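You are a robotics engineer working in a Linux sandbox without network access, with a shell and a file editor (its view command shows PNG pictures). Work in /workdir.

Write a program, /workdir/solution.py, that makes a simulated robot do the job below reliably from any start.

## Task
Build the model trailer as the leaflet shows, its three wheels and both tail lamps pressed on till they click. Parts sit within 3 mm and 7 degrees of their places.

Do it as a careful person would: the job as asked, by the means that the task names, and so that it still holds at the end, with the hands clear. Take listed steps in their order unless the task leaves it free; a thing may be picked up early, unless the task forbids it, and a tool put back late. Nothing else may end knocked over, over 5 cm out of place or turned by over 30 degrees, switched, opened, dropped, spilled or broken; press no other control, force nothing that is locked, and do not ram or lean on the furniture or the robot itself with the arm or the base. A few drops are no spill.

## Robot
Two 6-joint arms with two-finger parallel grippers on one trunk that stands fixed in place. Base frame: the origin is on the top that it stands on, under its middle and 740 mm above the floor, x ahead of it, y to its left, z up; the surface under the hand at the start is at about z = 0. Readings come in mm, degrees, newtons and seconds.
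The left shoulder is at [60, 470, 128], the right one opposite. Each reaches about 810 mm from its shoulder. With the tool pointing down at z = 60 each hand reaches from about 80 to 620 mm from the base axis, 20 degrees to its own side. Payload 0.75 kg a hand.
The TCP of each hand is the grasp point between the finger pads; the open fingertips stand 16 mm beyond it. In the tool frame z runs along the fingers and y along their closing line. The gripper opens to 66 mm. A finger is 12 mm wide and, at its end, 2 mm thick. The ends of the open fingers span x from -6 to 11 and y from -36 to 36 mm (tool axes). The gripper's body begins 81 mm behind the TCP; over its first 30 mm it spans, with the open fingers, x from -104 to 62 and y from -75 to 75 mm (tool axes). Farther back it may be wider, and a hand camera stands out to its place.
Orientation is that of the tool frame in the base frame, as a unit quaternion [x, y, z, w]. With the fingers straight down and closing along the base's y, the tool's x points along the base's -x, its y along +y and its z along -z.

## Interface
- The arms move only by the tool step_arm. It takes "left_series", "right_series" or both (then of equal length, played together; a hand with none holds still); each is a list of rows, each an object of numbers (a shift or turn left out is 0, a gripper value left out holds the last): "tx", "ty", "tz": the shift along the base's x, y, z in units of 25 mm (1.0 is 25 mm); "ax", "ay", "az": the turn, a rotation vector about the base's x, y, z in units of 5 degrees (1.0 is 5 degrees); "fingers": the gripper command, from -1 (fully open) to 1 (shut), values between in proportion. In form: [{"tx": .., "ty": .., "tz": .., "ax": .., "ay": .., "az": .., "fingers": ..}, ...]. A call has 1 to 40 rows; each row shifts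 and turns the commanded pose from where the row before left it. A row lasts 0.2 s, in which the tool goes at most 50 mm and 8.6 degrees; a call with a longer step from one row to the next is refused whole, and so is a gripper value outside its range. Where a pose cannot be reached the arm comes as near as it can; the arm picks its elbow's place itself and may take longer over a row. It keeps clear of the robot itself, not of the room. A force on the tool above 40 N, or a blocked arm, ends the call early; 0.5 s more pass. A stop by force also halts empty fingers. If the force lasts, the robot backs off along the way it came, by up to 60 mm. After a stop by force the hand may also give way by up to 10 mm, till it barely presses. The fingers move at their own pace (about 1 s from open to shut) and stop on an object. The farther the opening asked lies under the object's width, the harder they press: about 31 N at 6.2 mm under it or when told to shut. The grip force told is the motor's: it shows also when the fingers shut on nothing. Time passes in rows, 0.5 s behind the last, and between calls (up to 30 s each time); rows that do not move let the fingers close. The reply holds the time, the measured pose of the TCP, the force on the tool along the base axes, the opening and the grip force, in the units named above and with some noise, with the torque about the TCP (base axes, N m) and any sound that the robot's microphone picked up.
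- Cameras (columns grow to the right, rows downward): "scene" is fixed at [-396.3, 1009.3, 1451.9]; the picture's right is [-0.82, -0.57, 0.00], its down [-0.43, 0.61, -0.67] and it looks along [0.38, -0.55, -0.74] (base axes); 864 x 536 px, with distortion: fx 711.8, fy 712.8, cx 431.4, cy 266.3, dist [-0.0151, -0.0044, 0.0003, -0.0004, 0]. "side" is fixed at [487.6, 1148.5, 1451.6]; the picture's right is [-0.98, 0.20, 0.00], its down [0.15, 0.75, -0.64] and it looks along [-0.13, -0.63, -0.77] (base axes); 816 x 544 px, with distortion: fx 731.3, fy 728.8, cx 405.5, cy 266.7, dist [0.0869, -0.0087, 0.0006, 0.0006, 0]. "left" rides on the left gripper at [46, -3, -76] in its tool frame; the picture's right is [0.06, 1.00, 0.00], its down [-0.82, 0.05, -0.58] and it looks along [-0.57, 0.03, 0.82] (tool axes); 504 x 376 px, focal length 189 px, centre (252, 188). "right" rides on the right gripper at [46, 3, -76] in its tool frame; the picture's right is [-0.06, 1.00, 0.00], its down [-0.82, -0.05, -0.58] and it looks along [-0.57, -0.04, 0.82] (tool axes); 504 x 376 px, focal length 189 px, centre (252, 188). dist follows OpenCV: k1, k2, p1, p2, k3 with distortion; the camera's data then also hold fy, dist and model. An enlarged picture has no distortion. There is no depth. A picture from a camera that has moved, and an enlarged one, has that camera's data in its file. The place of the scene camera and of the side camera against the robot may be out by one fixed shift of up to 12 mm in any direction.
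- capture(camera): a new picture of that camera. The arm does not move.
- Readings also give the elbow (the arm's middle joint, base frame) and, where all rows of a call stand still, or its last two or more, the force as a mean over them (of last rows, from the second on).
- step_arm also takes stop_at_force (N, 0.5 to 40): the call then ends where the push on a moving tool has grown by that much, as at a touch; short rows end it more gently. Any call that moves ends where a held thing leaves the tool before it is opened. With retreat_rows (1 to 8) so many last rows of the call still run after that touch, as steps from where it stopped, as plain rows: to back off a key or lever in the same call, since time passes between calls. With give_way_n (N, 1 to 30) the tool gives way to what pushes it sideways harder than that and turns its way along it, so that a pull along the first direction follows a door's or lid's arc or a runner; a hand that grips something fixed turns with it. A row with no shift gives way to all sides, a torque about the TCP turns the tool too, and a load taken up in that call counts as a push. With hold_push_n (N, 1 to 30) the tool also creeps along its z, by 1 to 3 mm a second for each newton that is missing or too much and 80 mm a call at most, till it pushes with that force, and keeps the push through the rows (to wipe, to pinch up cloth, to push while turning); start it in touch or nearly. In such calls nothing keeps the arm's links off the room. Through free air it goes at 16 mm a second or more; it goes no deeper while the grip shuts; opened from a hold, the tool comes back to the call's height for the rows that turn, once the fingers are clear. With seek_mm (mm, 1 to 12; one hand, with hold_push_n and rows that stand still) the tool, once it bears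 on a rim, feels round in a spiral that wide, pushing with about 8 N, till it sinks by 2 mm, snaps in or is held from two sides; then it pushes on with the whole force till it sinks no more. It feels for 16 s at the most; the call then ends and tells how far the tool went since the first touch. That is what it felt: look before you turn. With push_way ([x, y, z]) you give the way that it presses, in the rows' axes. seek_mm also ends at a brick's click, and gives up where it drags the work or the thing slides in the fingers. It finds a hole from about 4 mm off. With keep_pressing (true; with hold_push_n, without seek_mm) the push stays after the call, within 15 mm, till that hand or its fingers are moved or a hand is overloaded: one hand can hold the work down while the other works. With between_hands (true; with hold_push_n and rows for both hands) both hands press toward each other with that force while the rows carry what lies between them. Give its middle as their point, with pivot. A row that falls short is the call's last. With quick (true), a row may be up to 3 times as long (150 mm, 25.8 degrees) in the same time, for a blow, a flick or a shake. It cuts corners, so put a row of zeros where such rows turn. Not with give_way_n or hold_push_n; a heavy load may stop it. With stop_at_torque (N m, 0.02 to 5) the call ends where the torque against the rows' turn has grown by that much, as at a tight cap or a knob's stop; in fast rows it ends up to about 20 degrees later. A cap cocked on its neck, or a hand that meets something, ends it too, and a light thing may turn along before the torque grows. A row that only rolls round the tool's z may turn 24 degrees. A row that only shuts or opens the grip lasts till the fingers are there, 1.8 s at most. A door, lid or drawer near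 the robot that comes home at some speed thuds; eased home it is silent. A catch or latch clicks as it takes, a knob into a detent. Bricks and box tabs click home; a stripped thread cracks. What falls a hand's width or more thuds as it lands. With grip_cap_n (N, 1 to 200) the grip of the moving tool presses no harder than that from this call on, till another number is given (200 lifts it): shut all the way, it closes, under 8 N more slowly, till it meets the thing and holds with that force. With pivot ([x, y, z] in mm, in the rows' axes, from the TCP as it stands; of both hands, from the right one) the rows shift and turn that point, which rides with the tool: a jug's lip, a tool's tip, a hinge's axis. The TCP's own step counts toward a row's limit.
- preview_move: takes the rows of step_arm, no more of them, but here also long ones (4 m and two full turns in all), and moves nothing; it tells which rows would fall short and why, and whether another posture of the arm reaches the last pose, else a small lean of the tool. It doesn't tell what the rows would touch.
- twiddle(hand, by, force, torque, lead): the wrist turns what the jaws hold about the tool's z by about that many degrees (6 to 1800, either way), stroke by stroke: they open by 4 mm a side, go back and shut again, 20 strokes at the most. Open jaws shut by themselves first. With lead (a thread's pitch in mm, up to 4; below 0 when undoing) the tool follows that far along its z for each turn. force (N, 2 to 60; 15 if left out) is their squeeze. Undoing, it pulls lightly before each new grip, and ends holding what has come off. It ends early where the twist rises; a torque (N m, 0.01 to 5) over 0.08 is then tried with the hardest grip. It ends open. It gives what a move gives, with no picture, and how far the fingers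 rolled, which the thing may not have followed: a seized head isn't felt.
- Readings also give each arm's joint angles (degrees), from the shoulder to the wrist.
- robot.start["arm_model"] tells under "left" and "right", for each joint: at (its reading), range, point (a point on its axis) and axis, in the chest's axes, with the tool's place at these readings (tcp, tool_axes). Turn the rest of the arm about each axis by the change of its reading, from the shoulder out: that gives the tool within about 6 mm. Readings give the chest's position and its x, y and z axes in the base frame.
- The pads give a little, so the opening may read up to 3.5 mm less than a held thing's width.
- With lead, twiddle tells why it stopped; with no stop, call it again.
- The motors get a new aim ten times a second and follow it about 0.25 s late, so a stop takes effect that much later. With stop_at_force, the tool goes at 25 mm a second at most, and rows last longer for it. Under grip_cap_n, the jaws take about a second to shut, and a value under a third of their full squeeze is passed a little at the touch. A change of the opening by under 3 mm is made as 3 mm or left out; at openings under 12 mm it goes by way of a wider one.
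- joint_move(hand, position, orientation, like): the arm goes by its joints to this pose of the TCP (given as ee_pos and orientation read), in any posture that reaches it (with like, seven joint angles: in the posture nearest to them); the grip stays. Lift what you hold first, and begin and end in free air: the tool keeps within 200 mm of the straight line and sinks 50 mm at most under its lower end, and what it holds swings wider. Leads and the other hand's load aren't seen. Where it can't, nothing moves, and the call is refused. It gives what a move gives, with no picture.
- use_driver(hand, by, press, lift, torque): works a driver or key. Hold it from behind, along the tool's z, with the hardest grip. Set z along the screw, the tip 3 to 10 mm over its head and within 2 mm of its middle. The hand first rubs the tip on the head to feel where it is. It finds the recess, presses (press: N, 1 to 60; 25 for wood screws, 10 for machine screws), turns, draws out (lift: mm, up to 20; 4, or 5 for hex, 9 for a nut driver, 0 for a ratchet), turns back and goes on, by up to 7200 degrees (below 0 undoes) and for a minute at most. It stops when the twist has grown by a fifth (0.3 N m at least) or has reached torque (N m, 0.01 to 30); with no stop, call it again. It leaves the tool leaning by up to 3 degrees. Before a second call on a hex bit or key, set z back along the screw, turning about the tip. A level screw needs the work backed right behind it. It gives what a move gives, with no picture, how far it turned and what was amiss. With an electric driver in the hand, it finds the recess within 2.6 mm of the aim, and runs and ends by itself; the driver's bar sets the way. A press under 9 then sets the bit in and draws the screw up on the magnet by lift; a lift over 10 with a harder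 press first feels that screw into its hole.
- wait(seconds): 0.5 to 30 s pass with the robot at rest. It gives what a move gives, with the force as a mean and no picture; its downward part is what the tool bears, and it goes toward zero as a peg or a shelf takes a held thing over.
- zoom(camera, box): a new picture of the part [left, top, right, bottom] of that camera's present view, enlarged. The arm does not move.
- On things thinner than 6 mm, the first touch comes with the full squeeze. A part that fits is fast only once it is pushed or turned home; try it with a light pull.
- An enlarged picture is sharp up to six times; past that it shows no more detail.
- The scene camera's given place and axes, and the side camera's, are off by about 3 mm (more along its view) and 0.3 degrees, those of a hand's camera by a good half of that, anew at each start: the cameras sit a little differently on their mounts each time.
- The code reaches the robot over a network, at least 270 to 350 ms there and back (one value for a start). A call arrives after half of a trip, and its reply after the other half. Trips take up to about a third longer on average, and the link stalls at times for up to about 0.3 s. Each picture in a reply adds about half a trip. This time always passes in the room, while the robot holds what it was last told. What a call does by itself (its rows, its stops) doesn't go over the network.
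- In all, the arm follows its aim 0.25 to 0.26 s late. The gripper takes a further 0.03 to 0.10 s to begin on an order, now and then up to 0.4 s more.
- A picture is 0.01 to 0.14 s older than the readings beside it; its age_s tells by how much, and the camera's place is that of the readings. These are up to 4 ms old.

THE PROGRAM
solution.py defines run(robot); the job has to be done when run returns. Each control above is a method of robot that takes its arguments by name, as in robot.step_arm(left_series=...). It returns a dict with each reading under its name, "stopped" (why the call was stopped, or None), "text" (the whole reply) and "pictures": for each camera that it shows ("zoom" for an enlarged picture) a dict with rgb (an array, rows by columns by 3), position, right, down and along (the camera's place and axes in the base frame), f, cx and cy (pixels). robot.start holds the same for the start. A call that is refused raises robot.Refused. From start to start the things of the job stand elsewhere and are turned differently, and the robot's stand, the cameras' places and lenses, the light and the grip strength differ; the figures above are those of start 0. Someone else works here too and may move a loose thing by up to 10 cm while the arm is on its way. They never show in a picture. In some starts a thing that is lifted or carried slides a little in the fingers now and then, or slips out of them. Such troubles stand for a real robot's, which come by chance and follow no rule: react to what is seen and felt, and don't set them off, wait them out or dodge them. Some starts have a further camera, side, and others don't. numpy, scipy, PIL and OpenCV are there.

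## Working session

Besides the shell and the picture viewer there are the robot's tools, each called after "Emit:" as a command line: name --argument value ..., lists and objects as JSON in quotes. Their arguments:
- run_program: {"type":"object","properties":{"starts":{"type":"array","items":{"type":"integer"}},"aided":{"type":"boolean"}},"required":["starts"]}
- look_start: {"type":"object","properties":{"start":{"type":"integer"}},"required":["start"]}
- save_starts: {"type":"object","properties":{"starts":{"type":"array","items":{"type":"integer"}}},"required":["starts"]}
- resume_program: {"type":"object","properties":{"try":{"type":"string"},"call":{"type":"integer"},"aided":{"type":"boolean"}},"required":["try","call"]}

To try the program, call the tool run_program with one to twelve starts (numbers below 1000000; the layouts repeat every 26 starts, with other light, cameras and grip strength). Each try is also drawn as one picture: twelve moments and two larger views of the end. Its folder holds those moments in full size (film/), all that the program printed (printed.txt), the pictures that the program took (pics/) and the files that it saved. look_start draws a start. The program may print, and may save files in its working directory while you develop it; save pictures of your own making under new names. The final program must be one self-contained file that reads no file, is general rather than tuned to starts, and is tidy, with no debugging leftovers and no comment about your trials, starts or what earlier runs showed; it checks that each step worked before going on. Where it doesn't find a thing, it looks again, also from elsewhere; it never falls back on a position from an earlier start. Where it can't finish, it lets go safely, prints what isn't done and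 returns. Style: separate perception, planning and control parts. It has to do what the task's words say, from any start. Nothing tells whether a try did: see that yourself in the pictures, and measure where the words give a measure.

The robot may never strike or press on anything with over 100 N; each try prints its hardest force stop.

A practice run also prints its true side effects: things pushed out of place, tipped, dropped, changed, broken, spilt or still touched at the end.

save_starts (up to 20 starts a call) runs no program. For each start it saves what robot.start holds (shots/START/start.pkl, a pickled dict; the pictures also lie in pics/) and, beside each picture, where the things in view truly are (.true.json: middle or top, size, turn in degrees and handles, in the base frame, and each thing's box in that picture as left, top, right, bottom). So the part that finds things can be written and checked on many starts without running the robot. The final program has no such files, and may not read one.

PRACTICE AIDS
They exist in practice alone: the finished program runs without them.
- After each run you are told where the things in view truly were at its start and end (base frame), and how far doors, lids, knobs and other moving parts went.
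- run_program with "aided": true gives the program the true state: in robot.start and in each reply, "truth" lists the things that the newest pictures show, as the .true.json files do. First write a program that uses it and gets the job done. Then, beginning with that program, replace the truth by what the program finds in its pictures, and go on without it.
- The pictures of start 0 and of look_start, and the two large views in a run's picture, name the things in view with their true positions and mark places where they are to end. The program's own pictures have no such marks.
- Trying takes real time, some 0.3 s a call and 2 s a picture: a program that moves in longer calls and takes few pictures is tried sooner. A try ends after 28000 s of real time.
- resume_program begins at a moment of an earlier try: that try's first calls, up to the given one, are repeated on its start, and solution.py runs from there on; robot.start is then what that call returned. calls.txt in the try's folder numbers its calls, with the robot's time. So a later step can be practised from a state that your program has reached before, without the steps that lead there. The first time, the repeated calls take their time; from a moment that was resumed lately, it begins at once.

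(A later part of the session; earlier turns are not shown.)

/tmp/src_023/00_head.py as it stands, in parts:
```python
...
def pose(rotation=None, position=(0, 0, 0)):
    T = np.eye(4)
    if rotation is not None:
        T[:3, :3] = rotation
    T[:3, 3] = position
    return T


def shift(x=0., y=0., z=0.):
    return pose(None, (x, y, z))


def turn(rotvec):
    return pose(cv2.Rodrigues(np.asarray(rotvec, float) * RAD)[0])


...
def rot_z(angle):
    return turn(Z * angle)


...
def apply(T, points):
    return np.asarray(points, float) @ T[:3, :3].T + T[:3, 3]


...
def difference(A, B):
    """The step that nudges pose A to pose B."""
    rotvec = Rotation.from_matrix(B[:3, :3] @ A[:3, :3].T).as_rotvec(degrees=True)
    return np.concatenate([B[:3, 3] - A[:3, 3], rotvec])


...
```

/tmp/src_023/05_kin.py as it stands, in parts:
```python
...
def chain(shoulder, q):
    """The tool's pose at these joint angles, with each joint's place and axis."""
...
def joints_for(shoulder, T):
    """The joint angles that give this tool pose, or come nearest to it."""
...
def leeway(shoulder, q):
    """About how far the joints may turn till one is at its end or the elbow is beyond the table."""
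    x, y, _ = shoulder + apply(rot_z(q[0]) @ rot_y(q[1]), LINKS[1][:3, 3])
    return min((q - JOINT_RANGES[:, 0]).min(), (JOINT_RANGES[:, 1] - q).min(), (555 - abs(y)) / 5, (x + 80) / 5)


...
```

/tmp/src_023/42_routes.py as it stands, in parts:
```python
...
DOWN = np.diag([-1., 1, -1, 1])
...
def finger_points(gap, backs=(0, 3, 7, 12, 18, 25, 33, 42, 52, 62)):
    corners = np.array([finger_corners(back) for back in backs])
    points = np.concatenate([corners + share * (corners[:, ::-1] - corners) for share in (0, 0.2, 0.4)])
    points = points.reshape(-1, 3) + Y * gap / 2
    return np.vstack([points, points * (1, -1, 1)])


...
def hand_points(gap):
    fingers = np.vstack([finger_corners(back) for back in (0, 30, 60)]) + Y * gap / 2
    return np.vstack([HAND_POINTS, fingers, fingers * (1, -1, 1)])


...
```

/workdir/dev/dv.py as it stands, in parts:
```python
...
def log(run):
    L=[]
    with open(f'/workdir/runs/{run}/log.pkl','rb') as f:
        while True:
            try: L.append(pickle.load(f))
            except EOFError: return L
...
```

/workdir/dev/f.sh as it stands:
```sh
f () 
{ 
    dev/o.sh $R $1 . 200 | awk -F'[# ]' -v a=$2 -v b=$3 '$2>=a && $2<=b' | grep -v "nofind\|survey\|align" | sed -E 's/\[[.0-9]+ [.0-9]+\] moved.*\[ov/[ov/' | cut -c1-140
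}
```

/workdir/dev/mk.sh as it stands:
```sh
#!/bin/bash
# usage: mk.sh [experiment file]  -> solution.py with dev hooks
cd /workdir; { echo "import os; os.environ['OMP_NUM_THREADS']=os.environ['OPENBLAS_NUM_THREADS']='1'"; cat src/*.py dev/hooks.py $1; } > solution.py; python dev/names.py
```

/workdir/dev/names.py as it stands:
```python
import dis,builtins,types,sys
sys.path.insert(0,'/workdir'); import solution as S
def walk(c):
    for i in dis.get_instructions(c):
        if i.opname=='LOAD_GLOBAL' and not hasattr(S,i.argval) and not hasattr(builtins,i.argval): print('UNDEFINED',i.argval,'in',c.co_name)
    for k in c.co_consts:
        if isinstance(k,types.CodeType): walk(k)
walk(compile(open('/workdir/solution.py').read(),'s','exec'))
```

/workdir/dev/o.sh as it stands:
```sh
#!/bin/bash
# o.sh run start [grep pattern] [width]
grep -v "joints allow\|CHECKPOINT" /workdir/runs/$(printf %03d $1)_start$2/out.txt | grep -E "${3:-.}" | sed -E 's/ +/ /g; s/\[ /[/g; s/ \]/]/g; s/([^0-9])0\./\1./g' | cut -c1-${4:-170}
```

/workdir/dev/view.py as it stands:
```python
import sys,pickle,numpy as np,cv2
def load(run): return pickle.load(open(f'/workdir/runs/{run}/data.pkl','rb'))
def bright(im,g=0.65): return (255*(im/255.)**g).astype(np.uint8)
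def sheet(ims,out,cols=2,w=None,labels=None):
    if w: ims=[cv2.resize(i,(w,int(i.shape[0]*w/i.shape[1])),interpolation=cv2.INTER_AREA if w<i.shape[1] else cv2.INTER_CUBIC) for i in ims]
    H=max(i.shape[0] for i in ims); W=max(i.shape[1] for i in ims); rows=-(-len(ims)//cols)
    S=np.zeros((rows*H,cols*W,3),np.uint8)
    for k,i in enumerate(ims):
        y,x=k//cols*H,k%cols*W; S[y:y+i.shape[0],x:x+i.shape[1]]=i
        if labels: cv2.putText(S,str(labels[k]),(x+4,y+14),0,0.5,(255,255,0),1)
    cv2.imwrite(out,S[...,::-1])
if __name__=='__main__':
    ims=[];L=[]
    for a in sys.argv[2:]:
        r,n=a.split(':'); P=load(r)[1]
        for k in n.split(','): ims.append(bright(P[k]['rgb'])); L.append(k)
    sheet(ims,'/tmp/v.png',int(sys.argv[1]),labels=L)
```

Emit:
run_program --starts '[41,42,43,44,45,61,64,66,63,39,27,34]'

```text
start 41: the program ran to its end; ended at 1825 s after 1152 calls; force stops 0; side effects: none; picture: runs/023_start41/film.png
truly, at the start (base frame, mm): trailer chassis middle [255.0, -53.0, 46.0], turned 9.0 degrees; trailer mudguard middle [250.0, 372.0, 15.0], turned -90.0 degrees; long side board middle [320.0, 350.0, 22.0], turned -90.0 degrees; short end board middle [320.0, 224.0, 22.0], turned -90.0 degrees; jerry can middle [187.0, -229.0, 26.0], turned -93.0 degrees; trailer mudguard middle [112.0, 316.0, 13.0], turned 133.0 degrees; long side board middle [380.0, 350.0, 22.0], turned -90.0 degrees; short end board middle [380.0, 224.0, 22.0], turned -90.0 degrees; jerry can middle [184.0, -278.0, 26.0], turned -93.0 degrees; model gas bottle middle [181.0, -330.0, 25.0], turned -93.0 degrees; model tool chest middle [250.0, -262.0, 18.0], turned -93.0 degrees; roof rack middle [356.0, -338.0, 21.0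], turned -93.0 degrees; roof tent case middle [243.0, -382.0, 16.0], turned -93.0 degrees; trailer wheel middle [186.0, 393.0, 32.0], turned -90.0 degrees; trailer wheel middle [186.0, 308.0, 32.0], turned -90.0 degrees; trailer wheel middle [186.0, 223.0, 32.0], turned -90.0 degrees
truly, at the end (base frame, mm): trailer chassis middle [302.0, 27.0, 46.0], turned 178.0 degrees; trailer mudguard middle [240.0, 93.0, 53.0], turned -2.0 degrees; long side board middle [246.0, 72.0, 62.0], turned -2.0 degrees; short end board middle [321.0, 27.0, 62.0], turned -92.0 degrees; jerry can middle [345.0, 56.0, 66.0], turned -2.0 degrees; trailer mudguard middle [235.0, -35.0, 53.0], turned 178.0 degrees; long side board middle [244.0, -14.0, 62.0], turned -2.0 degrees; short end board middle [170.0, 31.0, 62.0], turned -91.0 degrees; jerry can middle [343.0, -5.0, 66.0], turned 179.0 degrees; model gas bottle middle [344.0, 26.0, 65.0], turned -141.0 degrees; model tool chest middle [246.0, 28.0, 58.0], turned -2.0 degrees; roof rack middle [245.0, 28.0, 85.0], turned -2.0 degrees; roof tent case middle [245.0, 28.0, 96.0], turned 178.0 degrees; trailer wheel middle [389.0, 25.0, 51.0], turned 0.0 degrees; trailer wheel middle [235.0, -30.0, 27.0], turned -2.0 degrees; trailer wheel middle [239.0, 88.0, 27.0], turned 178.0 degrees
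Not done: right tail lamp.

start 42: the program ran to its end; ended at 1770 s after 1066 calls; force stops 0; side effects: none; picture: runs/023_start42/film.png
truly, at the start (base frame, mm): trailer chassis middle [303.0, 35.0, 46.0], turned -162.0 degrees; trailer mudguard middle [300.0, 372.0, 15.0], turned -90.0 degrees; long side board middle [370.0, 350.0, 22.0], turned -90.0 degrees; short end board middle [370.0, 224.0, 22.0], turned -90.0 degrees; jerry can middle [219.0, -205.0, 26.0], turned -21.0 degrees; trailer mudguard middle [300.0, 248.0, 15.0], turned -90.0 degrees; long side board middle [430.0, 350.0, 22.0], turned -90.0 degrees; short end board middle [430.0, 224.0, 22.0], turned -90.0 degrees; jerry can middle [149.0, -285.0, 20.0], turned -179.0 degrees; model gas bottle middle [220.0, -332.0, 25.0], turned -90.0 degrees; model tool chest middle [285.0, -260.0, 18.0], turned -90.0 degrees; roof rack middle [395.0, -330.0, 21.0], turned -90.0 degrees; roof tent case middle [285.0, -380.0, 16.0], turned -90.0 degrees; trailer wheel middle [235.0, 393.0, 32.0], turned -90.0 degrees; trailer wheel middle [235.0, 308.0, 32.0], turned -90.0 degrees; trailer wheel middle [235.0, 223.0, 32.0], turned -90.0 degrees
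truly, at the end (base frame, mm): trailer chassis middle [299.0, 27.0, 46.0], turned -180.0 degrees; trailer mudguard middle [235.0, -37.0, 53.0], turned 0.0 degrees; long side board middle [242.0, 70.0, 62.0], turned 0.0 degrees; short end board middle [317.0, 27.0, 62.0], turned -90.0 degrees; jerry can middle [341.0, 57.0, 66.0], turned 0.0 degrees; trailer mudguard middle [234.0, 90.0, 53.0], turned 0.0 degrees; long side board middle [242.0, -17.0, 62.0], turned 0.0 degrees; short end board middle [167.0, 26.0, 62.0], turned -89.0 degrees; jerry can middle [341.0, -3.0, 66.0], turned -179.0 degrees; model gas bottle middle [341.0, 26.0, 65.0], turned -75.0 degrees; model tool chest middle [242.0, 26.0, 58.0], turned 0.0 degrees; roof rack middle [242.0, 26.0, 85.0], turned 0.0 degrees; roof tent case middle [241.0, 26.0, 96.0], turned -180.0 degrees; trailer wheel middle [234.0, -33.0, 27.0], turned 0.0 degrees; trailer wheel middle [234.0, 85.0, 27.0], turned -180.0 degrees; trailer wheel middle [386.0, 27.0, 51.0], turned 180.0 degrees
The trailer is built.

start 43: the program ran to its end; ended at 1606 s after 1064 calls; force stops 0; side effects: none; picture: runs/023_start43/film.png
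truly, at the start (base frame, mm): trailer chassis middle [231.0, 30.0, 46.0], turned -27.0 degrees; trailer mudguard middle [350.0, 372.0, 15.0], turned -90.0 degrees; long side board middle [420.0, 350.0, 22.0], turned -90.0 degrees; short end board middle [420.0, 224.0, 22.0], turned -90.0 degrees; jerry can middle [270.0, -230.0, 26.0], turned -90.0 degrees; trailer mudguard middle [225.0, 295.0, 13.0], turned -80.0 degrees; long side board middle [480.0, 350.0, 22.0], turned -90.0 degrees; short end board middle [480.0, 224.0, 22.0], turned -90.0 degrees; jerry can middle [193.0, -261.0, 20.0], turned 8.0 degrees; model gas bottle middle [270.0, -332.0, 25.0], turned -90.0 degrees; model tool chest middle [335.0, -260.0, 18.0], turned -90.0 degrees; roof rack middle [445.0, -330.0, 21.0], turned -90.0 degrees; roof tent case middle [335.0, -380.0, 16.0], turned -90.0 degrees; trailer wheel middle [286.0, 393.0, 32.0], turned -90.0 degrees; trailer wheel middle [286.0, 308.0, 32.0], turned -90.0 degrees; trailer wheel middle [286.0, 223.0, 32.0], turned -90.0 degrees
truly, at the end (base frame, mm): trailer chassis middle [301.0, 14.0, 46.0], turned 180.0 degrees; trailer mudguard middle [237.0, 79.0, 53.0], turned 0.0 degrees; long side board middle [244.0, 58.0, 62.0], turned 0.0 degrees; short end board middle [319.0, 14.0, 62.0], turned -90.0 degrees; jerry can middle [343.0, 44.0, 66.0], turned 0.0 degrees; trailer mudguard middle [236.0, -49.0, 53.0], turned 0.0 degrees; long side board middle [244.0, -28.0, 62.0], turned 0.0 degrees; short end board middle [169.0, 15.0, 62.0], turned -90.0 degrees; jerry can middle [343.0, -16.0, 66.0], turned 0.0 degrees; model gas bottle middle [343.0, 14.0, 65.0], turned -60.0 degrees; model tool chest middle [245.0,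 15.0, 58.0], turned 0.0 degrees; roof rack middle [244.0, 15.0, 85.0], turned 0.0 degrees; roof tent case middle [244.0, 15.0, 96.0], turned 180.0 degrees; trailer wheel middle [237.0, 73.0, 27.0], turned 180.0 degrees; trailer wheel middle [388.0, 13.0, 51.0], turned -30.0 degrees; trailer wheel middle [236.0, -44.0, 27.0], turned 0.0 degrees
The trailer is built.

start 44: the program ran to its end; ended at 1573 s after 1018 calls; force stops 0; side effects: none; picture: runs/023_start44/film.png
truly, at the start (base frame, mm): trailer chassis middle [251.0, -2.0, 46.0], turned -32.0 degrees; trailer mudguard middle [300.0, 372.0, 15.0], turned -90.0 degrees; long side board middle [370.0, 350.0, 22.0], turned -90.0 degrees; short end board middle [370.0, 224.0, 22.0], turned -90.0 degrees; jerry can middle [246.0, -216.0, 26.0], turned -96.0 degrees; trailer mudguard middle [300.0, 248.0, 15.0], turned -90.0 degrees; long side board middle [430.0, 350.0, 22.0], turned -90.0 degrees; short end board middle [430.0, 224.0, 22.0], turned -90.0 degrees; jerry can middle [241.0, -266.0, 26.0], turned -96.0 degrees; model gas bottle middle [236.0, -318.0, 25.0], turned -96.0 degrees; model tool chest middle [308.0, -253.0, 18.0], turned -96.0 degrees; roof rack middle [410.0, -334.0, 21.0], turned -96.0 degrees; roof tent case middle [295.0, -372.0, 16.0], turned -96.0 degrees; trailer wheel middle [235.0, 393.0, 32.0], turned -90.0 degrees; trailer wheel middle [235.0, 308.0, 32.0], turned -90.0 degrees; trailer wheel middle [235.0, 223.0, 32.0], turned -90.0 degrees
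truly, at the end (base frame, mm): trailer chassis middle [302.0, 23.0, 46.0], turned -180.0 degrees; trailer mudguard middle [237.0, -41.0, 53.0], turned 0.0 degrees; long side board middle [245.0, 66.0, 62.0], turned 0.0 degrees; short end board middle [320.0, 23.0, 62.0], turned -90.0 degrees; jerry can middle [343.0, 53.0, 66.0], turned 1.0 degrees; trailer mudguard middle [237.0, 87.0, 53.0], turned 0.0 degrees; long side board middle [245.0, -20.0, 62.0], turned 0.0 degrees; short end board middle [170.0, 23.0, 62.0], turned -90.0 degrees; jerry can middle [344.0, -8.0, 66.0], turned -179.0 degrees; model gas bottle middle [344.0, 23.0, 65.0], turned -66.0 degrees; model tool chest middle [245.0, 23.0, 58.0], turned 0.0 degrees; roof rack middle [244.0, 23.0, 85.0], turned 0.0 degrees; roof tent case middle [244.0, 23.0, 96.0], turned -180.0 degrees; trailer wheel middle [389.0, 23.0, 51.0], turned 129.0 degrees; trailer wheel middle [237.0, -36.0, 27.0], turned 0.0 degrees; trailer wheel middle [237.0, 82.0, 27.0], turned -180.0 degrees
The trailer is built.

start 45: the program ran to its end; ended at 1646 s after 1049 calls; force stops 0; side effects: none; picture: runs/023_start45/film.png
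truly, at the start (base frame, mm): trailer chassis middle [310.0, -1.0, 46.0], turned -124.0 degrees; trailer mudguard middle [300.0, 372.0, 15.0], turned -90.0 degrees; long side board middle [370.0, 350.0, 22.0], turned -90.0 degrees; short end board middle [370.0, 224.0, 22.0], turned -90.0 degrees; jerry can middle [267.0, -210.0, 26.0], turned 141.0 degrees; trailer mudguard middle [300.0, 248.0, 15.0], turned -90.0 degrees; long side board middle [430.0, 350.0, 22.0], turned -90.0 degrees; short end board middle [430.0, 224.0, 22.0], turned -90.0 degrees; jerry can middle [224.0, -287.0, 26.0], turned -86.0 degrees; model gas bottle middle [150.0, -238.0, 19.0], turned -136.0 degrees; model tool chest middle [287.0, -262.0, 18.0], turned -86.0 degrees; roof rack middle [402.0, -324.0, 21.0], turned -86.0 degrees; roof tent case middle [296.0, -382.0, 16.0], turned -86.0 degrees; trailer wheel middle [235.0, 393.0, 32.0], turned -90.0 degrees; trailer wheel middle [235.0, 308.0, 32.0], turned -90.0 degrees; trailer wheel middle [235.0, 223.0, 32.0], turned -90.0 degrees
truly, at the end (base frame, mm): trailer chassis middle [301.0, 24.0, 46.0], turned 180.0 degrees; trailer mudguard middle [236.0, -40.0, 53.0], turned 0.0 degrees; long side board middle [244.0, 67.0, 62.0], turned 0.0 degrees; short end board middle [319.0, 24.0, 62.0], turned -90.0 degrees; jerry can middle [343.0, 54.0, 66.0], turned -180.0 degrees; trailer mudguard middle [237.0, 88.0, 53.0], turned 0.0 degrees; long side board middle [244.0, -19.0, 62.0], turned 0.0 degrees; short end board middle [169.0, 24.0, 62.0], turned -90.0 degrees; jerry can middle [343.0, -7.0, 66.0], turned -179.0 degrees; model gas bottle middle [343.0, 24.0, 65.0], turned -137.0 degrees; model tool chest middle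 [244.0, 23.0, 58.0], turned 0.0 degrees; roof rack middle [244.0, 23.0, 85.0], turned 0.0 degrees; roof tent case middle [244.0, 23.0, 96.0], turned 180.0 degrees; trailer wheel middle [236.0, -35.0, 27.0], turned 0.0 degrees; trailer wheel middle [236.0, 83.0, 27.0], turned 180.0 degrees; trailer wheel middle [388.0, 24.0, 51.0], turned -50.0 degrees
The trailer is built.

start 61: the program ran to its end; ended at 1850 s after 1154 calls; force stops 0; side effects: none; picture: runs/023_start61/film.png
truly, at the start (base frame, mm): trailer chassis middle [316.0, -42.0, 46.0], turned 89.0 degrees; trailer mudguard middle [350.0, 322.0, 15.0], turned -90.0 degrees; long side board middle [420.0, 300.0, 22.0], turned -90.0 degrees; short end board middle [420.0, 174.0, 22.0], turned -90.0 degrees; jerry can middle [191.0, -305.0, 20.0], turned -87.0 degrees; trailer mudguard middle [350.0, 198.0, 15.0], turned -90.0 degrees; long side board middle [480.0, 300.0, 22.0], turned -90.0 degrees; short end board middle [480.0, 174.0, 22.0], turned -90.0 degrees; jerry can middle [221.0, -264.0, 20.0], turned 30.0 degrees; model gas bottle middle [191.0, -379.0, 19.0], turned -59.0 degrees; model tool chest middle [361.0, -325.0, 18.0], turned -90.0 degrees; roof rack middle [472.0, -394.0, 21.0], turned -90.0 degrees; roof tent case middle [362.0, -445.0, 16.0], turned -90.0 degrees; trailer wheel middle [285.0, 343.0, 32.0], turned -90.0 degrees; trailer wheel middle [285.0, 258.0, 32.0], turned -90.0 degrees; trailer wheel middle [285.0, 173.0, 32.0], turned -90.0 degrees
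truly, at the end (base frame, mm): trailer chassis middle [305.0, 27.0, 46.0], turned 179.0 degrees; trailer mudguard middle [240.0, -36.0, 53.0], turned -1.0 degrees; long side board middle [249.0, 71.0, 62.0], turned -1.0 degrees; short end board middle [324.0, 26.0, 62.0], turned -91.0 degrees; jerry can middle [347.0, -3.0, 66.0], turned 180.0 degrees; trailer mudguard middle [241.0, 91.0, 53.0], turned -1.0 degrees; long side board middle [248.0, -15.0, 62.0], turned -1.0 degrees; short end board middle [173.0, 29.0, 62.0], turned -90.0 degrees; jerry can middle [347.0, 57.0, 66.0], turned -1.0 degrees; model gas bottle middle [347.0, 27.0, 65.0], turned 135.0 degrees; model tool chest middle [248.0, 27.0, 58.0], turned -1.0 degrees; roof rack middle [248.0, 28.0, 85.0], turned -1.0 degrees; roof tent case middle [248.0, 28.0, 96.0], turned 179.0 degrees; trailer wheel middle [241.0, 87.0, 27.0], turned 179.0 degrees; trailer wheel middle [392.0, 26.0, 51.0], turned -33.0 degrees; trailer wheel middle [240.0, -31.0, 27.0], turned -1.0 degrees
The trailer is built.

start 64: the program ran to its end; ended at 1556 s after 1000 calls; force stops 0; side effects: none; picture: runs/023_start64/film.png
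truly, at the start (base frame, mm): trailer chassis middle [341.0, -18.0, 46.0], turned 172.0 degrees; trailer mudguard middle [350.0, 322.0, 15.0], turned -90.0 degrees; long side board middle [420.0, 300.0, 22.0], turned -90.0 degrees; short end board middle [420.0, 174.0, 22.0], turned -90.0 degrees; jerry can middle [291.0, -276.0, 26.0], turned -89.0 degrees; trailer mudguard middle [192.0, 167.0, 12.0], turned 163.0 degrees; long side board middle [480.0, 300.0, 22.0], turned -90.0 degrees; short end board middle [480.0, 174.0, 22.0], turned -90.0 degrees; jerry can middle [191.0, -302.0, 20.0], turned -172.0 degrees; model gas bottle middle [292.0, -378.0, 25.0], turned -89.0 degrees; model tool chest middle [356.0, -305.0, 18.0], turned -89.0 degrees; roof rack middle [467.0, -374.0, 21.0], turned -89.0 degrees; roof tent case middle [357.0, -425.0, 16.0], turned -89.0 degrees; trailer wheel middle [286.0, 343.0, 32.0], turned -90.0 degrees; trailer wheel middle [286.0, 258.0, 32.0], turned -90.0 degrees; trailer wheel middle [286.0, 173.0, 32.0], turned -90.0 degrees
truly, at the end (base frame, mm): trailer chassis middle [297.0, 12.0, 46.0], turned 179.0 degrees; trailer mudguard middle [231.0, -51.0, 53.0], turned -1.0 degrees; long side board middle [240.0, 56.0, 62.0], turned -1.0 degrees; short end board middle [315.0, 12.0, 62.0], turned -90.0 degrees; jerry can middle [339.0, 42.0, 66.0], turned 0.0 degrees; trailer mudguard middle [233.0, 76.0, 53.0], turned 179.0 degrees; long side board middle [240.0, -31.0, 62.0], turned 0.0 degrees; short end board middle [165.0, 13.0, 62.0], turned -90.0 degrees; jerry can middle [338.0, -20.0, 66.0], turned 179.0 degrees; model gas bottle middle [339.0, 11.0, 65.0], turned -44.0 degrees; model tool chest middle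 [240.0, 12.0, 58.0], turned -1.0 degrees; roof rack middle [240.0, 12.0, 85.0], turned -1.0 degrees; roof tent case middle [240.0, 11.0, 96.0], turned 180.0 degrees; trailer wheel middle [232.0, 71.0, 27.0], turned 179.0 degrees; trailer wheel middle [384.0, 11.0, 51.0], turned -36.0 degrees; tail lamp middle [151.0, 49.0, 53.0], turned 179.0 degrees
The trailer is built.

start 66: the program ran to its end; ended at 1691 s after 1049 calls; force stops 1, the hardest at 43 N; side effects: none; picture: runs/023_start66/film.png
truly, at the start (base frame, mm): trailer chassis middle [228.0, -30.0, 46.0], turned -3.0 degrees; trailer mudguard middle [250.0, 372.0, 15.0], turned -90.0 degrees; long side board middle [320.0, 350.0, 22.0], turned -90.0 degrees; short end board middle [320.0, 224.0, 22.0], turned -90.0 degrees; jerry can middle [182.0, -226.0, 26.0], turned -91.0 degrees; trailer mudguard middle [100.0, 259.0, 12.0], turned 47.0 degrees; long side board middle [380.0, 350.0, 22.0], turned -90.0 degrees; short end board middle [380.0, 224.0, 22.0], turned -90.0 degrees; jerry can middle [116.0, -209.0, 20.0], turned -58.0 degrees; model gas bottle middle [181.0, -328.0, 25.0], turned -91.0 degrees; model tool chest middle [246.0, -257.0, 18.0], turned -91.0 degrees; roof rack middle [356.0, -328.0, 21.0], turned -91.0 degrees; roof tent case middle [245.0, -377.0, 16.0], turned -91.0 degrees; trailer wheel middle [186.0, 393.0, 32.0], turned -90.0 degrees; trailer wheel middle [186.0, 308.0, 32.0], turned -90.0 degrees; trailer wheel middle [186.0, 223.0, 32.0], turned -90.0 degrees
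truly, at the end (base frame, mm): trailer chassis middle [298.0, 21.0, 46.0], turned 179.0 degrees; trailer mudguard middle [235.0, 87.0, 53.0], turned -1.0 degrees; long side board middle [242.0, 65.0, 62.0], turned -1.0 degrees; short end board middle [316.0, 21.0, 62.0], turned -91.0 degrees; jerry can middle [339.0, -11.0, 66.0], turned 180.0 degrees; trailer mudguard middle [232.0, -42.0, 53.0], turned 179.0 degrees; long side board middle [240.0, -21.0, 62.0], turned -1.0 degrees; short end board middle [166.0, 24.0, 62.0], turned -91.0 degrees; jerry can middle [340.0, 50.0, 66.0], turned -1.0 degrees; model gas bottle middle [340.0, 20.0, 65.0], turned -136.0 degrees; model tool chest middle [240.0, 22.0, 58.0], turned -1.0 degrees; roof rack middle [241.0, 22.0, 85.0], turned -1.0 degrees; roof tent case middle [240.0, 21.0, 96.0], turned 179.0 degrees; trailer wheel middle [385.0, 19.0, 51.0], turned -121.0 degrees; trailer wheel middle [232.0, -36.0, 27.0], turned -1.0 degrees; trailer wheel middle [234.0, 81.0, 27.0], turned 179.0 degrees
The trailer is built.

start 63: the program ran to its end; ended at 1568 s after 1031 calls; force stops 0; side effects: none; picture: runs/023_start63/film.png
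truly, at the start (base frame, mm): trailer chassis middle [337.0, -55.0, 46.0], turned 125.0 degrees; trailer mudguard middle [350.0, 322.0, 15.0], turned -90.0 degrees; long side board middle [420.0, 300.0, 22.0], turned -90.0 degrees; short end board middle [420.0, 174.0, 22.0], turned -90.0 degrees; jerry can middle [195.0, -347.0, 20.0], turned -178.0 degrees; trailer mudguard middle [186.0, 242.0, 9.0], turned 157.0 degrees; long side board middle [480.0, 300.0, 22.0], turned -90.0 degrees; short end board middle [480.0, 174.0, 22.0], turned -90.0 degrees; jerry can middle [272.0, -332.0, 26.0], turned -91.0 degrees; model gas bottle middle [271.0, -384.0, 25.0], turned -91.0 degrees; model tool chest middle [337.0, -313.0, 18.0], turned -91.0 degrees; roof rack middle [446.0, -384.0, 21.0], turned -91.0 degrees; roof tent case middle [335.0, -433.0, 16.0], turned -91.0 degrees; trailer wheel middle [286.0, 343.0, 32.0], turned -90.0 degrees; trailer wheel middle [286.0, 258.0, 32.0], turned -90.0 degrees; trailer wheel middle [286.0, 173.0, 32.0], turned -90.0 degrees
truly, at the end (base frame, mm): trailer chassis middle [299.0, 21.0, 46.0], turned -179.0 degrees; trailer mudguard middle [235.0, -43.0, 53.0], turned 1.0 degrees; long side board middle [242.0, 64.0, 62.0], turned 1.0 degrees; short end board middle [317.0, 22.0, 62.0], turned -90.0 degrees; jerry can middle [341.0, -8.0, 66.0], turned -179.0 degrees; trailer mudguard middle [234.0, 85.0, 53.0], turned -179.0 degrees; long side board middle [242.0, -22.0, 62.0], turned 1.0 degrees; short end board middle [167.0, 21.0, 62.0], turned -90.0 degrees; jerry can middle [341.0, 52.0, 66.0], turned 1.0 degrees; model gas bottle middle [341.0, 22.0, 65.0], turned -31.0 degrees; model tool chest middle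 [242.0, 20.0, 58.0], turned 0.0 degrees; roof rack middle [242.0, 20.0, 85.0], turned 0.0 degrees; roof tent case middle [242.0, 20.0, 96.0], turned -180.0 degrees; trailer wheel middle [386.0, 22.0, 51.0], turned -21.0 degrees; trailer wheel middle [235.0, -38.0, 27.0], turned 1.0 degrees; trailer wheel middle [233.0, 80.0, 27.0], turned -179.0 degrees
The trailer is built.

start 39: the program ran to its end; ended at 1649 s after 1031 calls; force stops 0; side effects: none; picture: runs/023_start39/film.png
truly, at the start (base frame, mm): trailer chassis middle [264.0, -43.0, 46.0], turned 27.0 degrees; trailer mudguard middle [350.0, 322.0, 15.0], turned -90.0 degrees; long side board middle [420.0, 300.0, 22.0], turned -90.0 degrees; short end board middle [420.0, 174.0, 22.0], turned -90.0 degrees; jerry can middle [276.0, -260.0, 26.0], turned 160.0 degrees; trailer mudguard middle [350.0, 198.0, 15.0], turned -90.0 degrees; long side board middle [480.0, 300.0, 22.0], turned -90.0 degrees; short end board middle [480.0, 174.0, 22.0], turned -90.0 degrees; jerry can middle [197.0, -265.0, 20.0], turned -28.0 degrees; model gas bottle middle [272.0, -384.0, 25.0], turned -86.0 degrees; model tool chest middle [331.0, -308.0, 18.0], turned -86.0 degrees; roof rack middle [446.0, -370.0, 21.0], turned -86.0 degrees; roof tent case middle [340.0, -427.0, 16.0], turned -86.0 degrees; trailer wheel middle [285.0, 343.0, 32.0], turned -90.0 degrees; trailer wheel middle [285.0, 258.0, 32.0], turned -90.0 degrees; trailer wheel middle [285.0, 173.0, 32.0], turned -90.0 degrees
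truly, at the end (base frame, mm): trailer chassis middle [302.0, 20.0, 46.0], turned -180.0 degrees; trailer mudguard middle [238.0, -44.0, 53.0], turned 0.0 degrees; long side board middle [245.0, 63.0, 62.0], turned 0.0 degrees; short end board middle [321.0, 21.0, 62.0], turned -90.0 degrees; jerry can middle [344.0, 51.0, 66.0], turned -179.0 degrees; trailer mudguard middle [237.0, 84.0, 53.0], turned 0.0 degrees; long side board middle [245.0, -23.0, 62.0], turned 0.0 degrees; short end board middle [170.0, 20.0, 62.0], turned -90.0 degrees; jerry can middle [345.0, -10.0, 66.0], turned 1.0 degrees; model gas bottle middle [345.0, 21.0, 65.0], turned -40.0 degrees; model tool chest middle [246.0, 19.0, 58.0], turned 0.0 degrees; roof rack middle [245.0, 19.0, 85.0], turned 0.0 degrees; roof tent case middle [245.0, 19.0, 96.0], turned -180.0 degrees; trailer wheel middle [237.0, 79.0, 27.0], turned -180.0 degrees; trailer wheel middle [389.0, 21.0, 51.0], turned -32.0 degrees; trailer wheel middle [238.0, -39.0, 27.0], turned 0.0 degrees
The trailer is built.

start 27: the program ran to its end; ended at 1591 s after 1032 calls; force stops 0; side effects: none; picture: runs/023_start27/film.png
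truly, at the start (base frame, mm): trailer chassis middle [249.0, -19.0, 46.0], turned 26.0 degrees; trailer mudguard middle [460.0, 433.0, 13.0], turned -93.0 degrees; long side board middle [370.0, 350.0, 22.0], turned -90.0 degrees; short end board middle [370.0, 224.0, 22.0], turned -90.0 degrees; jerry can middle [239.0, -230.0, 26.0], turned -94.0 degrees; trailer mudguard middle [145.0, 342.0, 9.0], turned -100.0 degrees; long side board middle [430.0, 350.0, 22.0], turned -90.0 degrees; short end board middle [430.0, 224.0, 22.0], turned -90.0 degrees; jerry can middle [166.0, -214.0, 20.0], turned -110.0 degrees; model gas bottle middle [145.0, -304.0, 19.0], turned 40.0 degrees; model tool chest middle [302.0, -264.0, 18.0], turned -94.0 degrees; roof rack middle [408.0, -340.0, 21.0], turned -94.0 degrees; roof tent case middle [295.0, -383.0, 16.0], turned -94.0 degrees; trailer wheel middle [236.0, 393.0, 32.0], turned -90.0 degrees; trailer wheel middle [236.0, 308.0, 32.0], turned -90.0 degrees; trailer wheel middle [236.0, 223.0, 32.0], turned -90.0 degrees
truly, at the end (base frame, mm): trailer chassis middle [305.0, 21.0, 46.0], turned -179.0 degrees; trailer mudguard middle [240.0, 85.0, 53.0], turned -180.0 degrees; long side board middle [248.0, 64.0, 62.0], turned 1.0 degrees; short end board middle [323.0, 22.0, 62.0], turned -89.0 degrees; jerry can middle [347.0, 52.0, 66.0], turned 1.0 degrees; trailer mudguard middle [241.0, -44.0, 53.0], turned -179.0 degrees; long side board middle [249.0, -22.0, 62.0], turned 1.0 degrees; short end board middle [173.0, 20.0, 62.0], turned -89.0 degrees; jerry can middle [347.0, -9.0, 66.0], turned -179.0 degrees; model gas bottle middle [347.0, 22.0, 65.0], turned -50.0 degrees; model tool chest middle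 [248.0, 20.0, 58.0], turned 1.0 degrees; roof rack middle [248.0, 20.0, 85.0], turned 1.0 degrees; roof tent case middle [247.0, 19.0, 96.0], turned -179.0 degrees; trailer wheel middle [392.0, 22.0, 51.0], turned 54.0 degrees; trailer wheel middle [241.0, -38.0, 27.0], turned 1.0 degrees; trailer wheel middle [239.0, 79.0, 27.0], turned -179.0 degrees
The trailer is built.

start 34: the program ran to its end; ended at 1756 s after 1068 calls; force stops 0; side effects: none; picture: runs/023_start34/film.png
truly, at the start (base frame, mm): trailer chassis middle [243.0, -38.0, 46.0], turned 168.0 degrees; trailer mudguard middle [250.0, 322.0, 15.0], turned -90.0 degrees; long side board middle [320.0, 300.0, 22.0], turned -90.0 degrees; short end board middle [320.0, 174.0, 22.0], turned -90.0 degrees; jerry can middle [128.0, -268.0, 7.0], turned 31.0 degrees; trailer mudguard middle [112.0, 224.0, 13.0], turned 36.0 degrees; long side board middle [380.0, 300.0, 22.0], turned -90.0 degrees; short end board middle [380.0, 174.0, 22.0], turned -90.0 degrees; jerry can middle [105.0, -326.0, 20.0], turned 177.0 degrees; model gas bottle middle [190.0, -384.0, 25.0], turned -89.0 degrees; model tool chest middle [254.0, -311.0, 18.0], turned -89.0 degrees; roof rack middle [365.0, -379.0, 21.0], turned -89.0 degrees; roof tent case middle [256.0, -431.0, 16.0], turned -89.0 degrees; trailer wheel middle [185.0, 343.0, 32.0], turned -90.0 degrees; trailer wheel middle [185.0, 258.0, 32.0], turned -90.0 degrees; trailer wheel middle [185.0, 173.0, 32.0], turned -90.0 degrees
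truly, at the end (base frame, mm): trailer chassis middle [307.0, 21.0, 46.0], turned 178.0 degrees; trailer mudguard middle [244.0, 87.0, 53.0], turned -2.0 degrees; long side board middle [251.0, 65.0, 62.0], turned -2.0 degrees; short end board middle [326.0, 20.0, 62.0], turned -92.0 degrees; jerry can middle [348.0, -11.0, 66.0], turned -2.0 degrees; trailer mudguard middle [241.0, -42.0, 53.0], turned 178.0 degrees; long side board middle [249.0, -21.0, 62.0], turned -2.0 degrees; short end board middle [175.0, 25.0, 62.0], turned -92.0 degrees; jerry can middle [350.0, 50.0, 66.0], turned -1.0 degrees; model gas bottle middle [349.0, 19.0, 65.0], turned -179.0 degrees; model tool chest middle [251.0, 22.0, 58.0], turned -2.0 degrees; roof rack middle [250.0, 22.0, 85.0], turned -2.0 degrees; roof tent case middle [250.0, 21.0, 96.0], turned 178.0 degrees; trailer wheel middle [394.0, 18.0, 51.0], turned 124.0 degrees; trailer wheel middle [241.0, -36.0, 27.0], turned -2.0 degrees; trailer wheel middle [244.0, 81.0, 27.0], turned 178.0 degrees
The trailer is built.
```

```bash
cd /workdir; for s in 41 42 43 44 45 61 64 66 63 39 27 34; do echo "== $s"; dev/o.sh 23 $s "TROUBLE|DONE.*False|DONE tent|missing.*:|Traceback" 130; done
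```

```text
== 41
#390 650s TROUBLE the robot stopped: out of reach
#408 689s TROUBLE the robot stopped: out of reach
#484 832s TROUBLE the robot stopped: out of reach
#503 888s TROUBLE the robot stopped: out of reach
#511 903s DONE left tail lamp False wall 1198 cpu 107 pics 261 MB 219
#1146 1810s DONE tent case True wall 2298 cpu 193 pics 631 MB 219
== 42
#106 206s TROUBLE the wheel is not where it was seen
#390 691s TROUBLE the robot stopped: out of reach
#1060 1755s DONE tent case True wall 2330 cpu 203 pics 592 MB 221
== 43
#1058 1591s DONE tent case True wall 2054 cpu 128 pics 613 MB 216
== 44
#1012 1558s DONE tent case True wall 2065 cpu 162 pics 573 MB 217
== 45
#156 311s TROUBLE the wheel is not where it was seen
#981 1536s TROUBLE the tent case is not where it was seen
#1043 1631s DONE tent case True wall 2074 cpu 108 pics 589 MB 221
== 61
#400 673s TROUBLE no grasp takes the right tail lamp to its place
#522 896s TROUBLE the tool chest lies otherwise than it seemed
#969 1563s TROUBLE the rear end board has missed its seat
#1021 1655s TROUBLE the robot stopped: stopped in row 7 (right hand): the held thing left the tool; the commanded pose is now the 
#1148 1834s DONE tent case True wall 2314 cpu 140 pics 646 MB 220
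== 64
#994 1541s DONE tent case True wall 2015 cpu 143 pics 558 MB 218
== 66
#439 782s TROUBLE the robot stopped: stopped in row 19 (right hand): the force on the tool passed its limit at 43 N (the readings 
#1043 1676s DONE tent case True wall 2210 cpu 168 pics 573 MB 217
== 63
#1025 1553s DONE tent case True wall 2024 cpu 127 pics 592 MB 219
== 39
#1025 1633s DONE tent case True wall 2102 cpu 138 pics 586 MB 223
== 27
#1026 1576s DONE tent case True wall 2041 cpu 151 pics 596 MB 221
== 34
#263 447s TROUBLE the mudguard is not where it was seen
#1062 1741s DONE tent case True wall 2248 cpu 213 pics 578 MB 219
```

```bash
cd /workdir; R=23; . dev/f.sh; f 41 370 512 | cut -c1-230; echo; f 42 375 400 | cut -c1-230
```

```text
#373 619s gauge .93 off [.08 -.42 .1 -. -.05 .08] inhand [.04 .01 .02 -.15 .11 -.03] [ov111]
#382 629s inspect right mudguard .93 off [-.05 .03 -.05 .2 -.09 .06] .93 [-.05 .04 -.05 .26 -.1 .07] [.95 .92] [ov112]
#382 629s DONE left mudguard True wall 880 cpu 57 pics 215 MB 219
#382 629s === plan tail lamp left tail lamp right 36.96 18 [-.26 . -.97] [86. 43. 56. -15. 80. -89.]
#385 642s refit tail lamp .96 [-.58 -1.44 -1.5 -2.09 -3.37 -.33] bottom 3.85 [ov113]
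#388 646s refit tail lamp .97 [.22 .24 .59 2.08 3.39 .44] bottom 5.10 [ov114]
#389 649s TEXT None right hand out of reach, approached as far as the arm can: row 10 (row 10: the arm would meet the robot's body; short by
#390 650s TROUBLE the robot stopped: out of reach
#400 671s track left .93 635 [-.44 -.3 -.27 -.1 .05 .03] [ov115]
#401 675s === plan tail lamp left tail lamp right 36.91 18 [-.26 . -.97] [86. 43. 56. -15. 80. -89.]
#403 681s refit tail lamp .96 [-.63 -.63 -.47 -4.12 -2.48 -.61] bottom 3.91 [ov116]
#406 685s refit tail lamp .87 [.25 .8 1.73 4.12 2.46 .44] bottom 6.36 [ov117]
#407 688s TEXT None right hand out of reach, approached as far as the arm can: row 10 (row 10: the arm would meet the robot's body; short by
#408 689s TROUBLE the robot stopped: out of reach
#418 710s track left .93 634 [.53 .41 -.18 -.04 -.03 .13] [ov118]
#419 714s === plan tail lamp left tail lamp right 36.90 18 [-.26 . -.97] [86. 43. 56. -15. 80. -89.]
#421 720s refit tail lamp .97 [.13 -.38 -1.98 -1.29 -2.56 -.32] bottom 3.90 [ov119]
#424 724s refit tail lamp .88 [.19 -2.25 2.94 -9.88 2.14 -.33] bottom 6.06 [ov120]
#427 730s gripped 17.20 18 miss [-.45 1. .1] [-.13 -.09 -.59] moved [-.01 .89 .49]
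#428 733s hold 14.59
#432 745s track left .90 609 [.65 -.56 .31 . -.08 -.07] [ov121]
#436 745s gauge .83 off [3.93 .41 59.99 -1.11 -10.6 .41] inhand [-2.93 -.05 -.6 .15 -10.76 -.34] [ov122]
#436 745s hold 14.21
#441 753s gauge .86 off [-1.04 .3 10.42 .19 .62 -.18] inhand [.11 -. .01 -.04 .29 .06] [ov123]
#446 756s gauge .84 off [-.32 -.5 9.76 .06 .08 -.14] inhand [-.12 -. -.01 -.02 -.37 .03] [ov124]
#451 765s gauge .79 off [-.3 -.34 3.55 .45 1.89 -.32] inhand [.47 . .11 .05 2.03 -.11] [ov125]
#451 765s ENTER left tail lamp 0 sunk 4.95 [.01 -.86 .16]
#453 770s push 10 [1. -5.9 6.7] 17.20
#457 770s gauge .78 off [-.08 .09 1.19 -.45 -.37 -.13] inhand [-.17 .03 .03 .01 -.5 -.01] [ov126]
#458 774s push 18 [.3 -.1 13.8] 17.20
#462 774s gauge .76 off [-.22 .57 .52 -.5 -.25 .07] inhand [-.13 .5 .37 .16 -.07 -.25] [ov127]
#463 778s TEXT None heard: snap
#463 778s push 26 [.5 -8. 18.8] 17.20
#467 778s gauge .81 off [-.13 .14 -2.95 -.26 -1.14 .01] inhand [-1.21 -.21 2.36 .01 -1.18 -.16] [ov128]
#476 789s inspect left tail lamp .92 off [.04 .1 -.07 .01 .02 -.12] .85 [.13 .23 -.07 .68 -.28 -1.12] [.94 .91] [ov129]
#476 789s === plan tail lamp None right 35.77 12 [. -.26 -.97] [65. 21. 105. 9. 66. 30.]
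#479 824s refit tail lamp .98 [-.62 -1.12 .1 . . .09] bottom 6.15 [ov130]
#482 828s refit tail lamp .94 [.04 -.13 -.35 .01 -. -.04] bottom 5.80 [ov131]
#483 832s TEXT None right hand out of reach, approached as far as the arm can: row 11 (row 11: the arm would meet the robot's body; short by
#484 832s TROUBLE the robot stopped: out of reach
#495 854s track left .93 625 [-.83 .44 .11 -.14 .13 -.01] [ov132]
#496 859s === plan tail lamp None right 35.45 12 [. -.26 -.97] [65. 21. 105. 9. 66. 30.]
#498 880s refit tail lamp .97 [-.15 .14 .35 -.01 . -.07] bottom 6.15 [ov133]
#501 884s refit tail lamp .95 [.18 -.19 -.55 .01 -. .15] bottom 5.60 [ov134]
#502 887s TEXT None right hand out of reach, approached as far as the arm can: row 11 (row 11: the arm would meet the robot's body; short by
#503 888s TROUBLE the robot stopped: out of reach
#511 903s DONE left tail lamp False wall 1198 cpu 107 pics 261 MB 219
#511 903s === plan tool chest tool chest right 38.69 44 [. . -1.] [70. 40. 59. . 80. -18.]

#383 654s inspect left tail lamp .93 off [-. -. .04 .05 -.07 .02] .94 [.05 .04 .05 .34 -.41 -.09] [.96 .85] [ov108]
#383 654s === plan tail lamp None right 37.11 18 [.26 . -.97] [69. 22. 102. 3. 69. 7.]
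#385 682s refit tail lamp .97 [-2.58 -2.04 -.2 -3.4 4.47 .45] bottom -1.00 [ov109]
#388 686s refit tail lamp .86 [1.22 .32 .77 3.4 -4.46 -.29] bottom .56 [ov110]
#389 690s TEXT None right hand out of reach, approached as far as the arm can: row 11 (row 11: the arm would meet the robot's body; short by
#390 691s TROUBLE the robot stopped: out of reach
```

```bash
cd /workdir; grep -h "out of reach" runs/02[1-3]*/out.txt | grep TEXT | cut -c1-330; cat > /tmp/t16.py <<'EOF'
exec(open('/workdir/dev/dv.py').read())
import re
def show(run,n):
    L={c[0]:c for c in log(run)}
    for k in (n-4,n-3,n):
        if k in L:
            r=L[k][3]; T=pose(Rotation.from_quat(r['right_orientation']).as_matrix(),r['right_ee_pos'])
            P=apply(T,hand_points(round(r['right_finger_gap']))); d=np.hypot(P[:,0]-60,P[:,1]+470); i=np.argmin(d); 
            F=apply(T,finger_points(round(r['right_finger_gap']))); df=np.hypot(F[:,0]-60,F[:,1]+470); j=np.argmin(df)
            print(run,k,L[k][1],np.round(r['right_ee_pos']),'z',T[:3,2],'x',T[:3,0],'q',np.round(r['right_joint angles']),'gap',r['right_finger_gap'],'near',d[i].round(),P[i].round(),'fing',df[j].round(),F[j].round())
for a in (('023_start41',389),('023_start41',407),('023_start41',425),('023_start41',483),('023_start41',502),('023_start42',389)): show(*a)
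EOF
python /tmp/t16.py
```

```text
#389 649s TEXT None right hand out of reach, approached as far as the arm can: row 10 (row 10: the arm would meet the robot's body; short by 4.0 mm and 0.0 degrees)
#407 688s TEXT None right hand out of reach, approached as far as the arm can: row 10 (row 10: the arm would meet the robot's body; short by 4.0 mm and 0.0 degrees)
#483 832s TEXT None right hand out of reach, approached as far as the arm can: row 11 (row 11: the arm would meet the robot's body; short by 5.0 mm and 0.0 degrees)
#502 887s TEXT None right hand out of reach, approached as far as the arm can: row 11 (row 11: the arm would meet the robot's body; short by 4.0 mm and 0.0 degrees)
#389 690s TEXT None right hand out of reach, approached as far as the arm can: row 11 (row 11: the arm would meet the robot's body; short by 5.0 mm and 0.0 degrees)
#438 782s TEXT stopped in row 19 (right hand): the force on the tool passed its limit at 43 N (the readings are from after the stop) (hand on the other arm); the commanded pose is now the measured one right hand out of reach, approached as far as the arm can: row 18 (row 18: the arm would meet the other arm; short by 15.0 mm and
023_start41 386 step_arm [ 174. -363.   60.] z [ 0.04 -0.28 -0.96] x [-0.08 -0.96  0.28] q [ 57. -20.   0. 147. -12.  66. -23.] gap 27.0 near 114.0 [ 151. -402.  143.] fing 123.0 [ 127. -367.  107.]
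023_start41 389 step_arm [ 177. -372.   34.] z [-0.01 -0.25 -0.97] x [-0.06 -0.97  0.25] q [ 51. -17.   0. 150. -10.  59. -29.] gap 27.0 near 107.0 [ 102. -371.  119.] fing 118.0 [ 133. -377.   83.]
023_start41 404 step_arm [ 175. -360.   59.] z [ 0.02 -0.32 -0.95] x [-0.08 -0.95  0.32] q [ 58. -17.   0. 145. -12.  68. -22.] gap 27.0 near 119.0 [ 154. -396.  144.] fing 128.0 [ 129. -362.  107.]
023_start41 407 step_arm [ 177. -372.   34.] z [-0.01 -0.25 -0.97] x [-0.06 -0.97  0.25] q [ 51. -17.   0. 150. -10.  59. -30.] gap 27.0 near 107.0 [ 102. -371.  119.] fing 118.0 [ 133. -377.   84.]
023_start41 422 step_arm [ 175. -364.   61.] z [ 0.03 -0.27 -0.96] x [-0.07 -0.96  0.26] q [ 56. -20.   0. 146. -11.  66. -25.] gap 27.0 near 114.0 [  96. -362.  142.] fing 123.0 [ 129. -368.  108.]
023_start41 425 step_arm [ 177. -374.   23.] z [-0.01 -0.44 -0.9 ] x [-0.06 -0.9   0.44] q [ 57.  -6.   0. 146. -15.  63. -20.] gap 27.0 near 121.0 [ 101. -357.  106.] fing 124.0 [ 133. -369.   72.]
023_start41 480 step_arm [ 194. -433.   61.] z [-0.26  0.02 -0.97] x [-0.97  0.05  0.26] q [ 10. -22.   0. 147.   4.  69.  11.] gap 21.4 near 94.0 [ 151. -447.  145.] fing 123.0 [ 182. -456.   73.]
023_start41 483 step_arm [ 185. -433.   28.] z [-0.25  0.03 -0.97] x [-0.97  0.06  0.25] q [ 10. -18.   0. 152.   5.  60.  11.] gap 21.4 near 85.0 [ 142. -446.  112.] fing 114.0 [ 174. -460.   48.]
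023_start41 499 step_arm [ 194. -435.   60.] z [-0.26  0.02 -0.97] x [-0.97  0.05  0.26] q [  9. -22.   0. 148.   4.  69.  10.] gap 20.7 near 94.0 [ 151. -448.  144.] fing 123.0 [ 182. -458.   72.]
023_start41 502 step_arm [ 185. -432.   27.] z [-0.25  0.02 -0.97] x [-0.97  0.05  0.25] q [ 11. -18.   0. 152.   4.  59.  11.] gap 20.7 near 85.0 [ 142. -446.  110.] fing 114.0 [ 174. -459.   47.]
023_start42 386 step_arm [ 158. -362.   55.] z [-0.2  -0.27 -0.94] x [-0.42 -0.85  0.33] q [ 50. -15.   0. 144.  -2.  70. -12.] gap 27.0 near 109.0 [ 132. -388.  142.] fing 130.0 [ 138. -366.   43.]
023_start42 389 step_arm [ 151. -375.   22.] z [-0.12 -0.22 -0.97] x [-0.45 -0.86  0.25] q [ 50. -16.   0. 152.  -3.  58. -10.] gap 27.0 near 87.0 [ 118. -406.  105.] fing 117.0 [ 130. -376.   16.]
```

```bash
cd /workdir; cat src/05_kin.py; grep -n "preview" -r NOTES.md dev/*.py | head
```

```text
# =============================================================================
# The arm's build
# =============================================================================

JOINT_AXES = (Z, Y, Y, Z, Y, Z)
LINKS = [shift(*p) for p in ((0, 0, 0), (59.55, 0, 300), (0, 0, 300), (0, 0, 0), (0, 0, 0), (0, 0, 199.7))]
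# The joints' ranges, less the stretched or folded elbow and the straight wrist.
JOINT_RANGES = np.array([(-170, 170), (-100, 66), (30, 159), (-170, 170), (12, 122), (-171, 171)])


def chain(shoulder, q):
    """The tool's pose at these joint angles, with each joint's place and axis."""
    T, places, axes = shift(*shoulder), [], []
    for angle, axis, link in zip(q, JOINT_AXES, LINKS):
        places.append(T[:3, 3])
        axes.append(T[:3, :3] @ axis)
        T = T @ turn(axis * angle) @ link
    return T, np.array(places), np.array(axes)


def joints_for(shoulder, T):
    """The joint angles that give this tool pose, or come nearest to it."""
    wrist = apply(T, -LINKS[5][:3, 3]) - shoulder
    upper, fore = norm(LINKS[1][:3, 3]), LINKS[2][2, 3]
    crank = np.arcsin(LINKS[1][0, 3] / upper)
    bend = np.arccos(np.clip((wrist @ wrist - upper ** 2 - fore ** 2) / (2 * upper * fore), -1, 0.99))
    lean = np.arctan2(norm(wrist[:2]), wrist[2]) - np.arctan2(fore * np.sin(bend), upper + fore * np.cos(bend))
    q = np.array([np.arctan2(wrist[1], wrist[0]), lean - crank, bend + crank]) / RAD
    M = (rot_z(q[0]) @ rot_y(q[1] + q[2])).T @ T
    hand = np.arctan2(M[1, 2], M[0, 2]), np.arccos(np.clip(M[2, 2], -1, 1)), np.arctan2(M[2, 1], -M[2, 0])
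    return np.concatenate([q, np.array(hand) / RAD])


def leeway(shoulder, q):
    """About how far the joints may turn till one is at its end or the elbow is beyond the table."""
    x, y, _ = shoulder + apply(rot_z(q[0]) @ rot_y(q[1]), LINKS[1][:3, 3])
    return min((q - JOINT_RANGES[:, 0]).min(), (JOINT_RANGES[:, 1] - q).min(), (555 - abs(y)) / 5, (x + 80) / 5)


def joint_loads(shoulder, q, force=np.zeros(3)):
    """The torques (N m) of the arm's weight on its joints, and those that a force of the tool takes."""
    T, places, axes = chain(shoulder, q)

    def torques(point, load, count=6):
        return (np.cross(point - places, load) * axes).sum(1) / 1000 * (np.arange(6) < count)

    weight = (torques(apply(T, -110 * Z), -8.8 * Z) + torques(places[2:4].mean(0), -6.4 * Z, 3)
              + torques((places[1] + 2 * places[2]) / 3, -7.8 * Z, 2))
    return weight, torques(apply(T, 10 * Z), force)
```

```bash
cd /workdir; cat > /tmp/x2.py <<'EOF'
def run(robot):
    import re
    rng=np.random.default_rng(int(abs(robot.start['left_ee_pos'][0])*10))
    out=[]
    for it in range(900):
        name,side=('right',-1) if it%5 else ('left',1)
        sh=np.array([60,470*side,128.]); T0=pose(Rotation.from_quat(robot.start[name+'_orientation']).as_matrix(),robot.start[name+'_ee_pos'])
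        trunk=it%4==3
        while True:
            az=rng.uniform(-30,100)*-side if not trunk else rng.uniform(0,100)*side
            r=rng.uniform(60,130) if not trunk else rng.uniform(30,90)
            c=np.array([0,0,0.]) if trunk else sh*(1,1,0)
            p=c+apply(rot_z(az),r*X)+rng.uniform(10,70)*Z
            T=shift(*p)@turn(apply(rot_z(rng.uniform(0,360)),X)*rng.uniform(0,45))@rot_z(rng.uniform(0,360))@DOWN
            A=shift(*apply(rot_z(az),120*X)+rng.uniform(0,60)*Z)@T
            qa=joints_for(sh,A); q=joints_for(sh,T)
            if leeway(sh,qa)>0 and abs(q[5])<160 and abs(qa[5])<160 and q[2]<165: break
        def row(a,b): return dict(zip(("tx","ty","tz","ax","ay","az"),(difference(a,b)/np.repeat([25,5],3)).tolist()))
        q0=joints_for(sh,T0); M=shift(z=100)@chain(sh,(q0+qa)/2)[0]
        try: r=robot.preview_move(**{name+'_series':[row(T0,M),row(M,A),row(A,T)]})
        except Exception as e: print(e); continue
        out.append((name,trunk,A,T,r['text']))
    _pickle.dump(out,open('pv.pkl','wb'))
    for o in out[:4]: print(o[4][:400])
EOF
dev/mk.sh /tmp/x2.py
```

```text
(no output)
```

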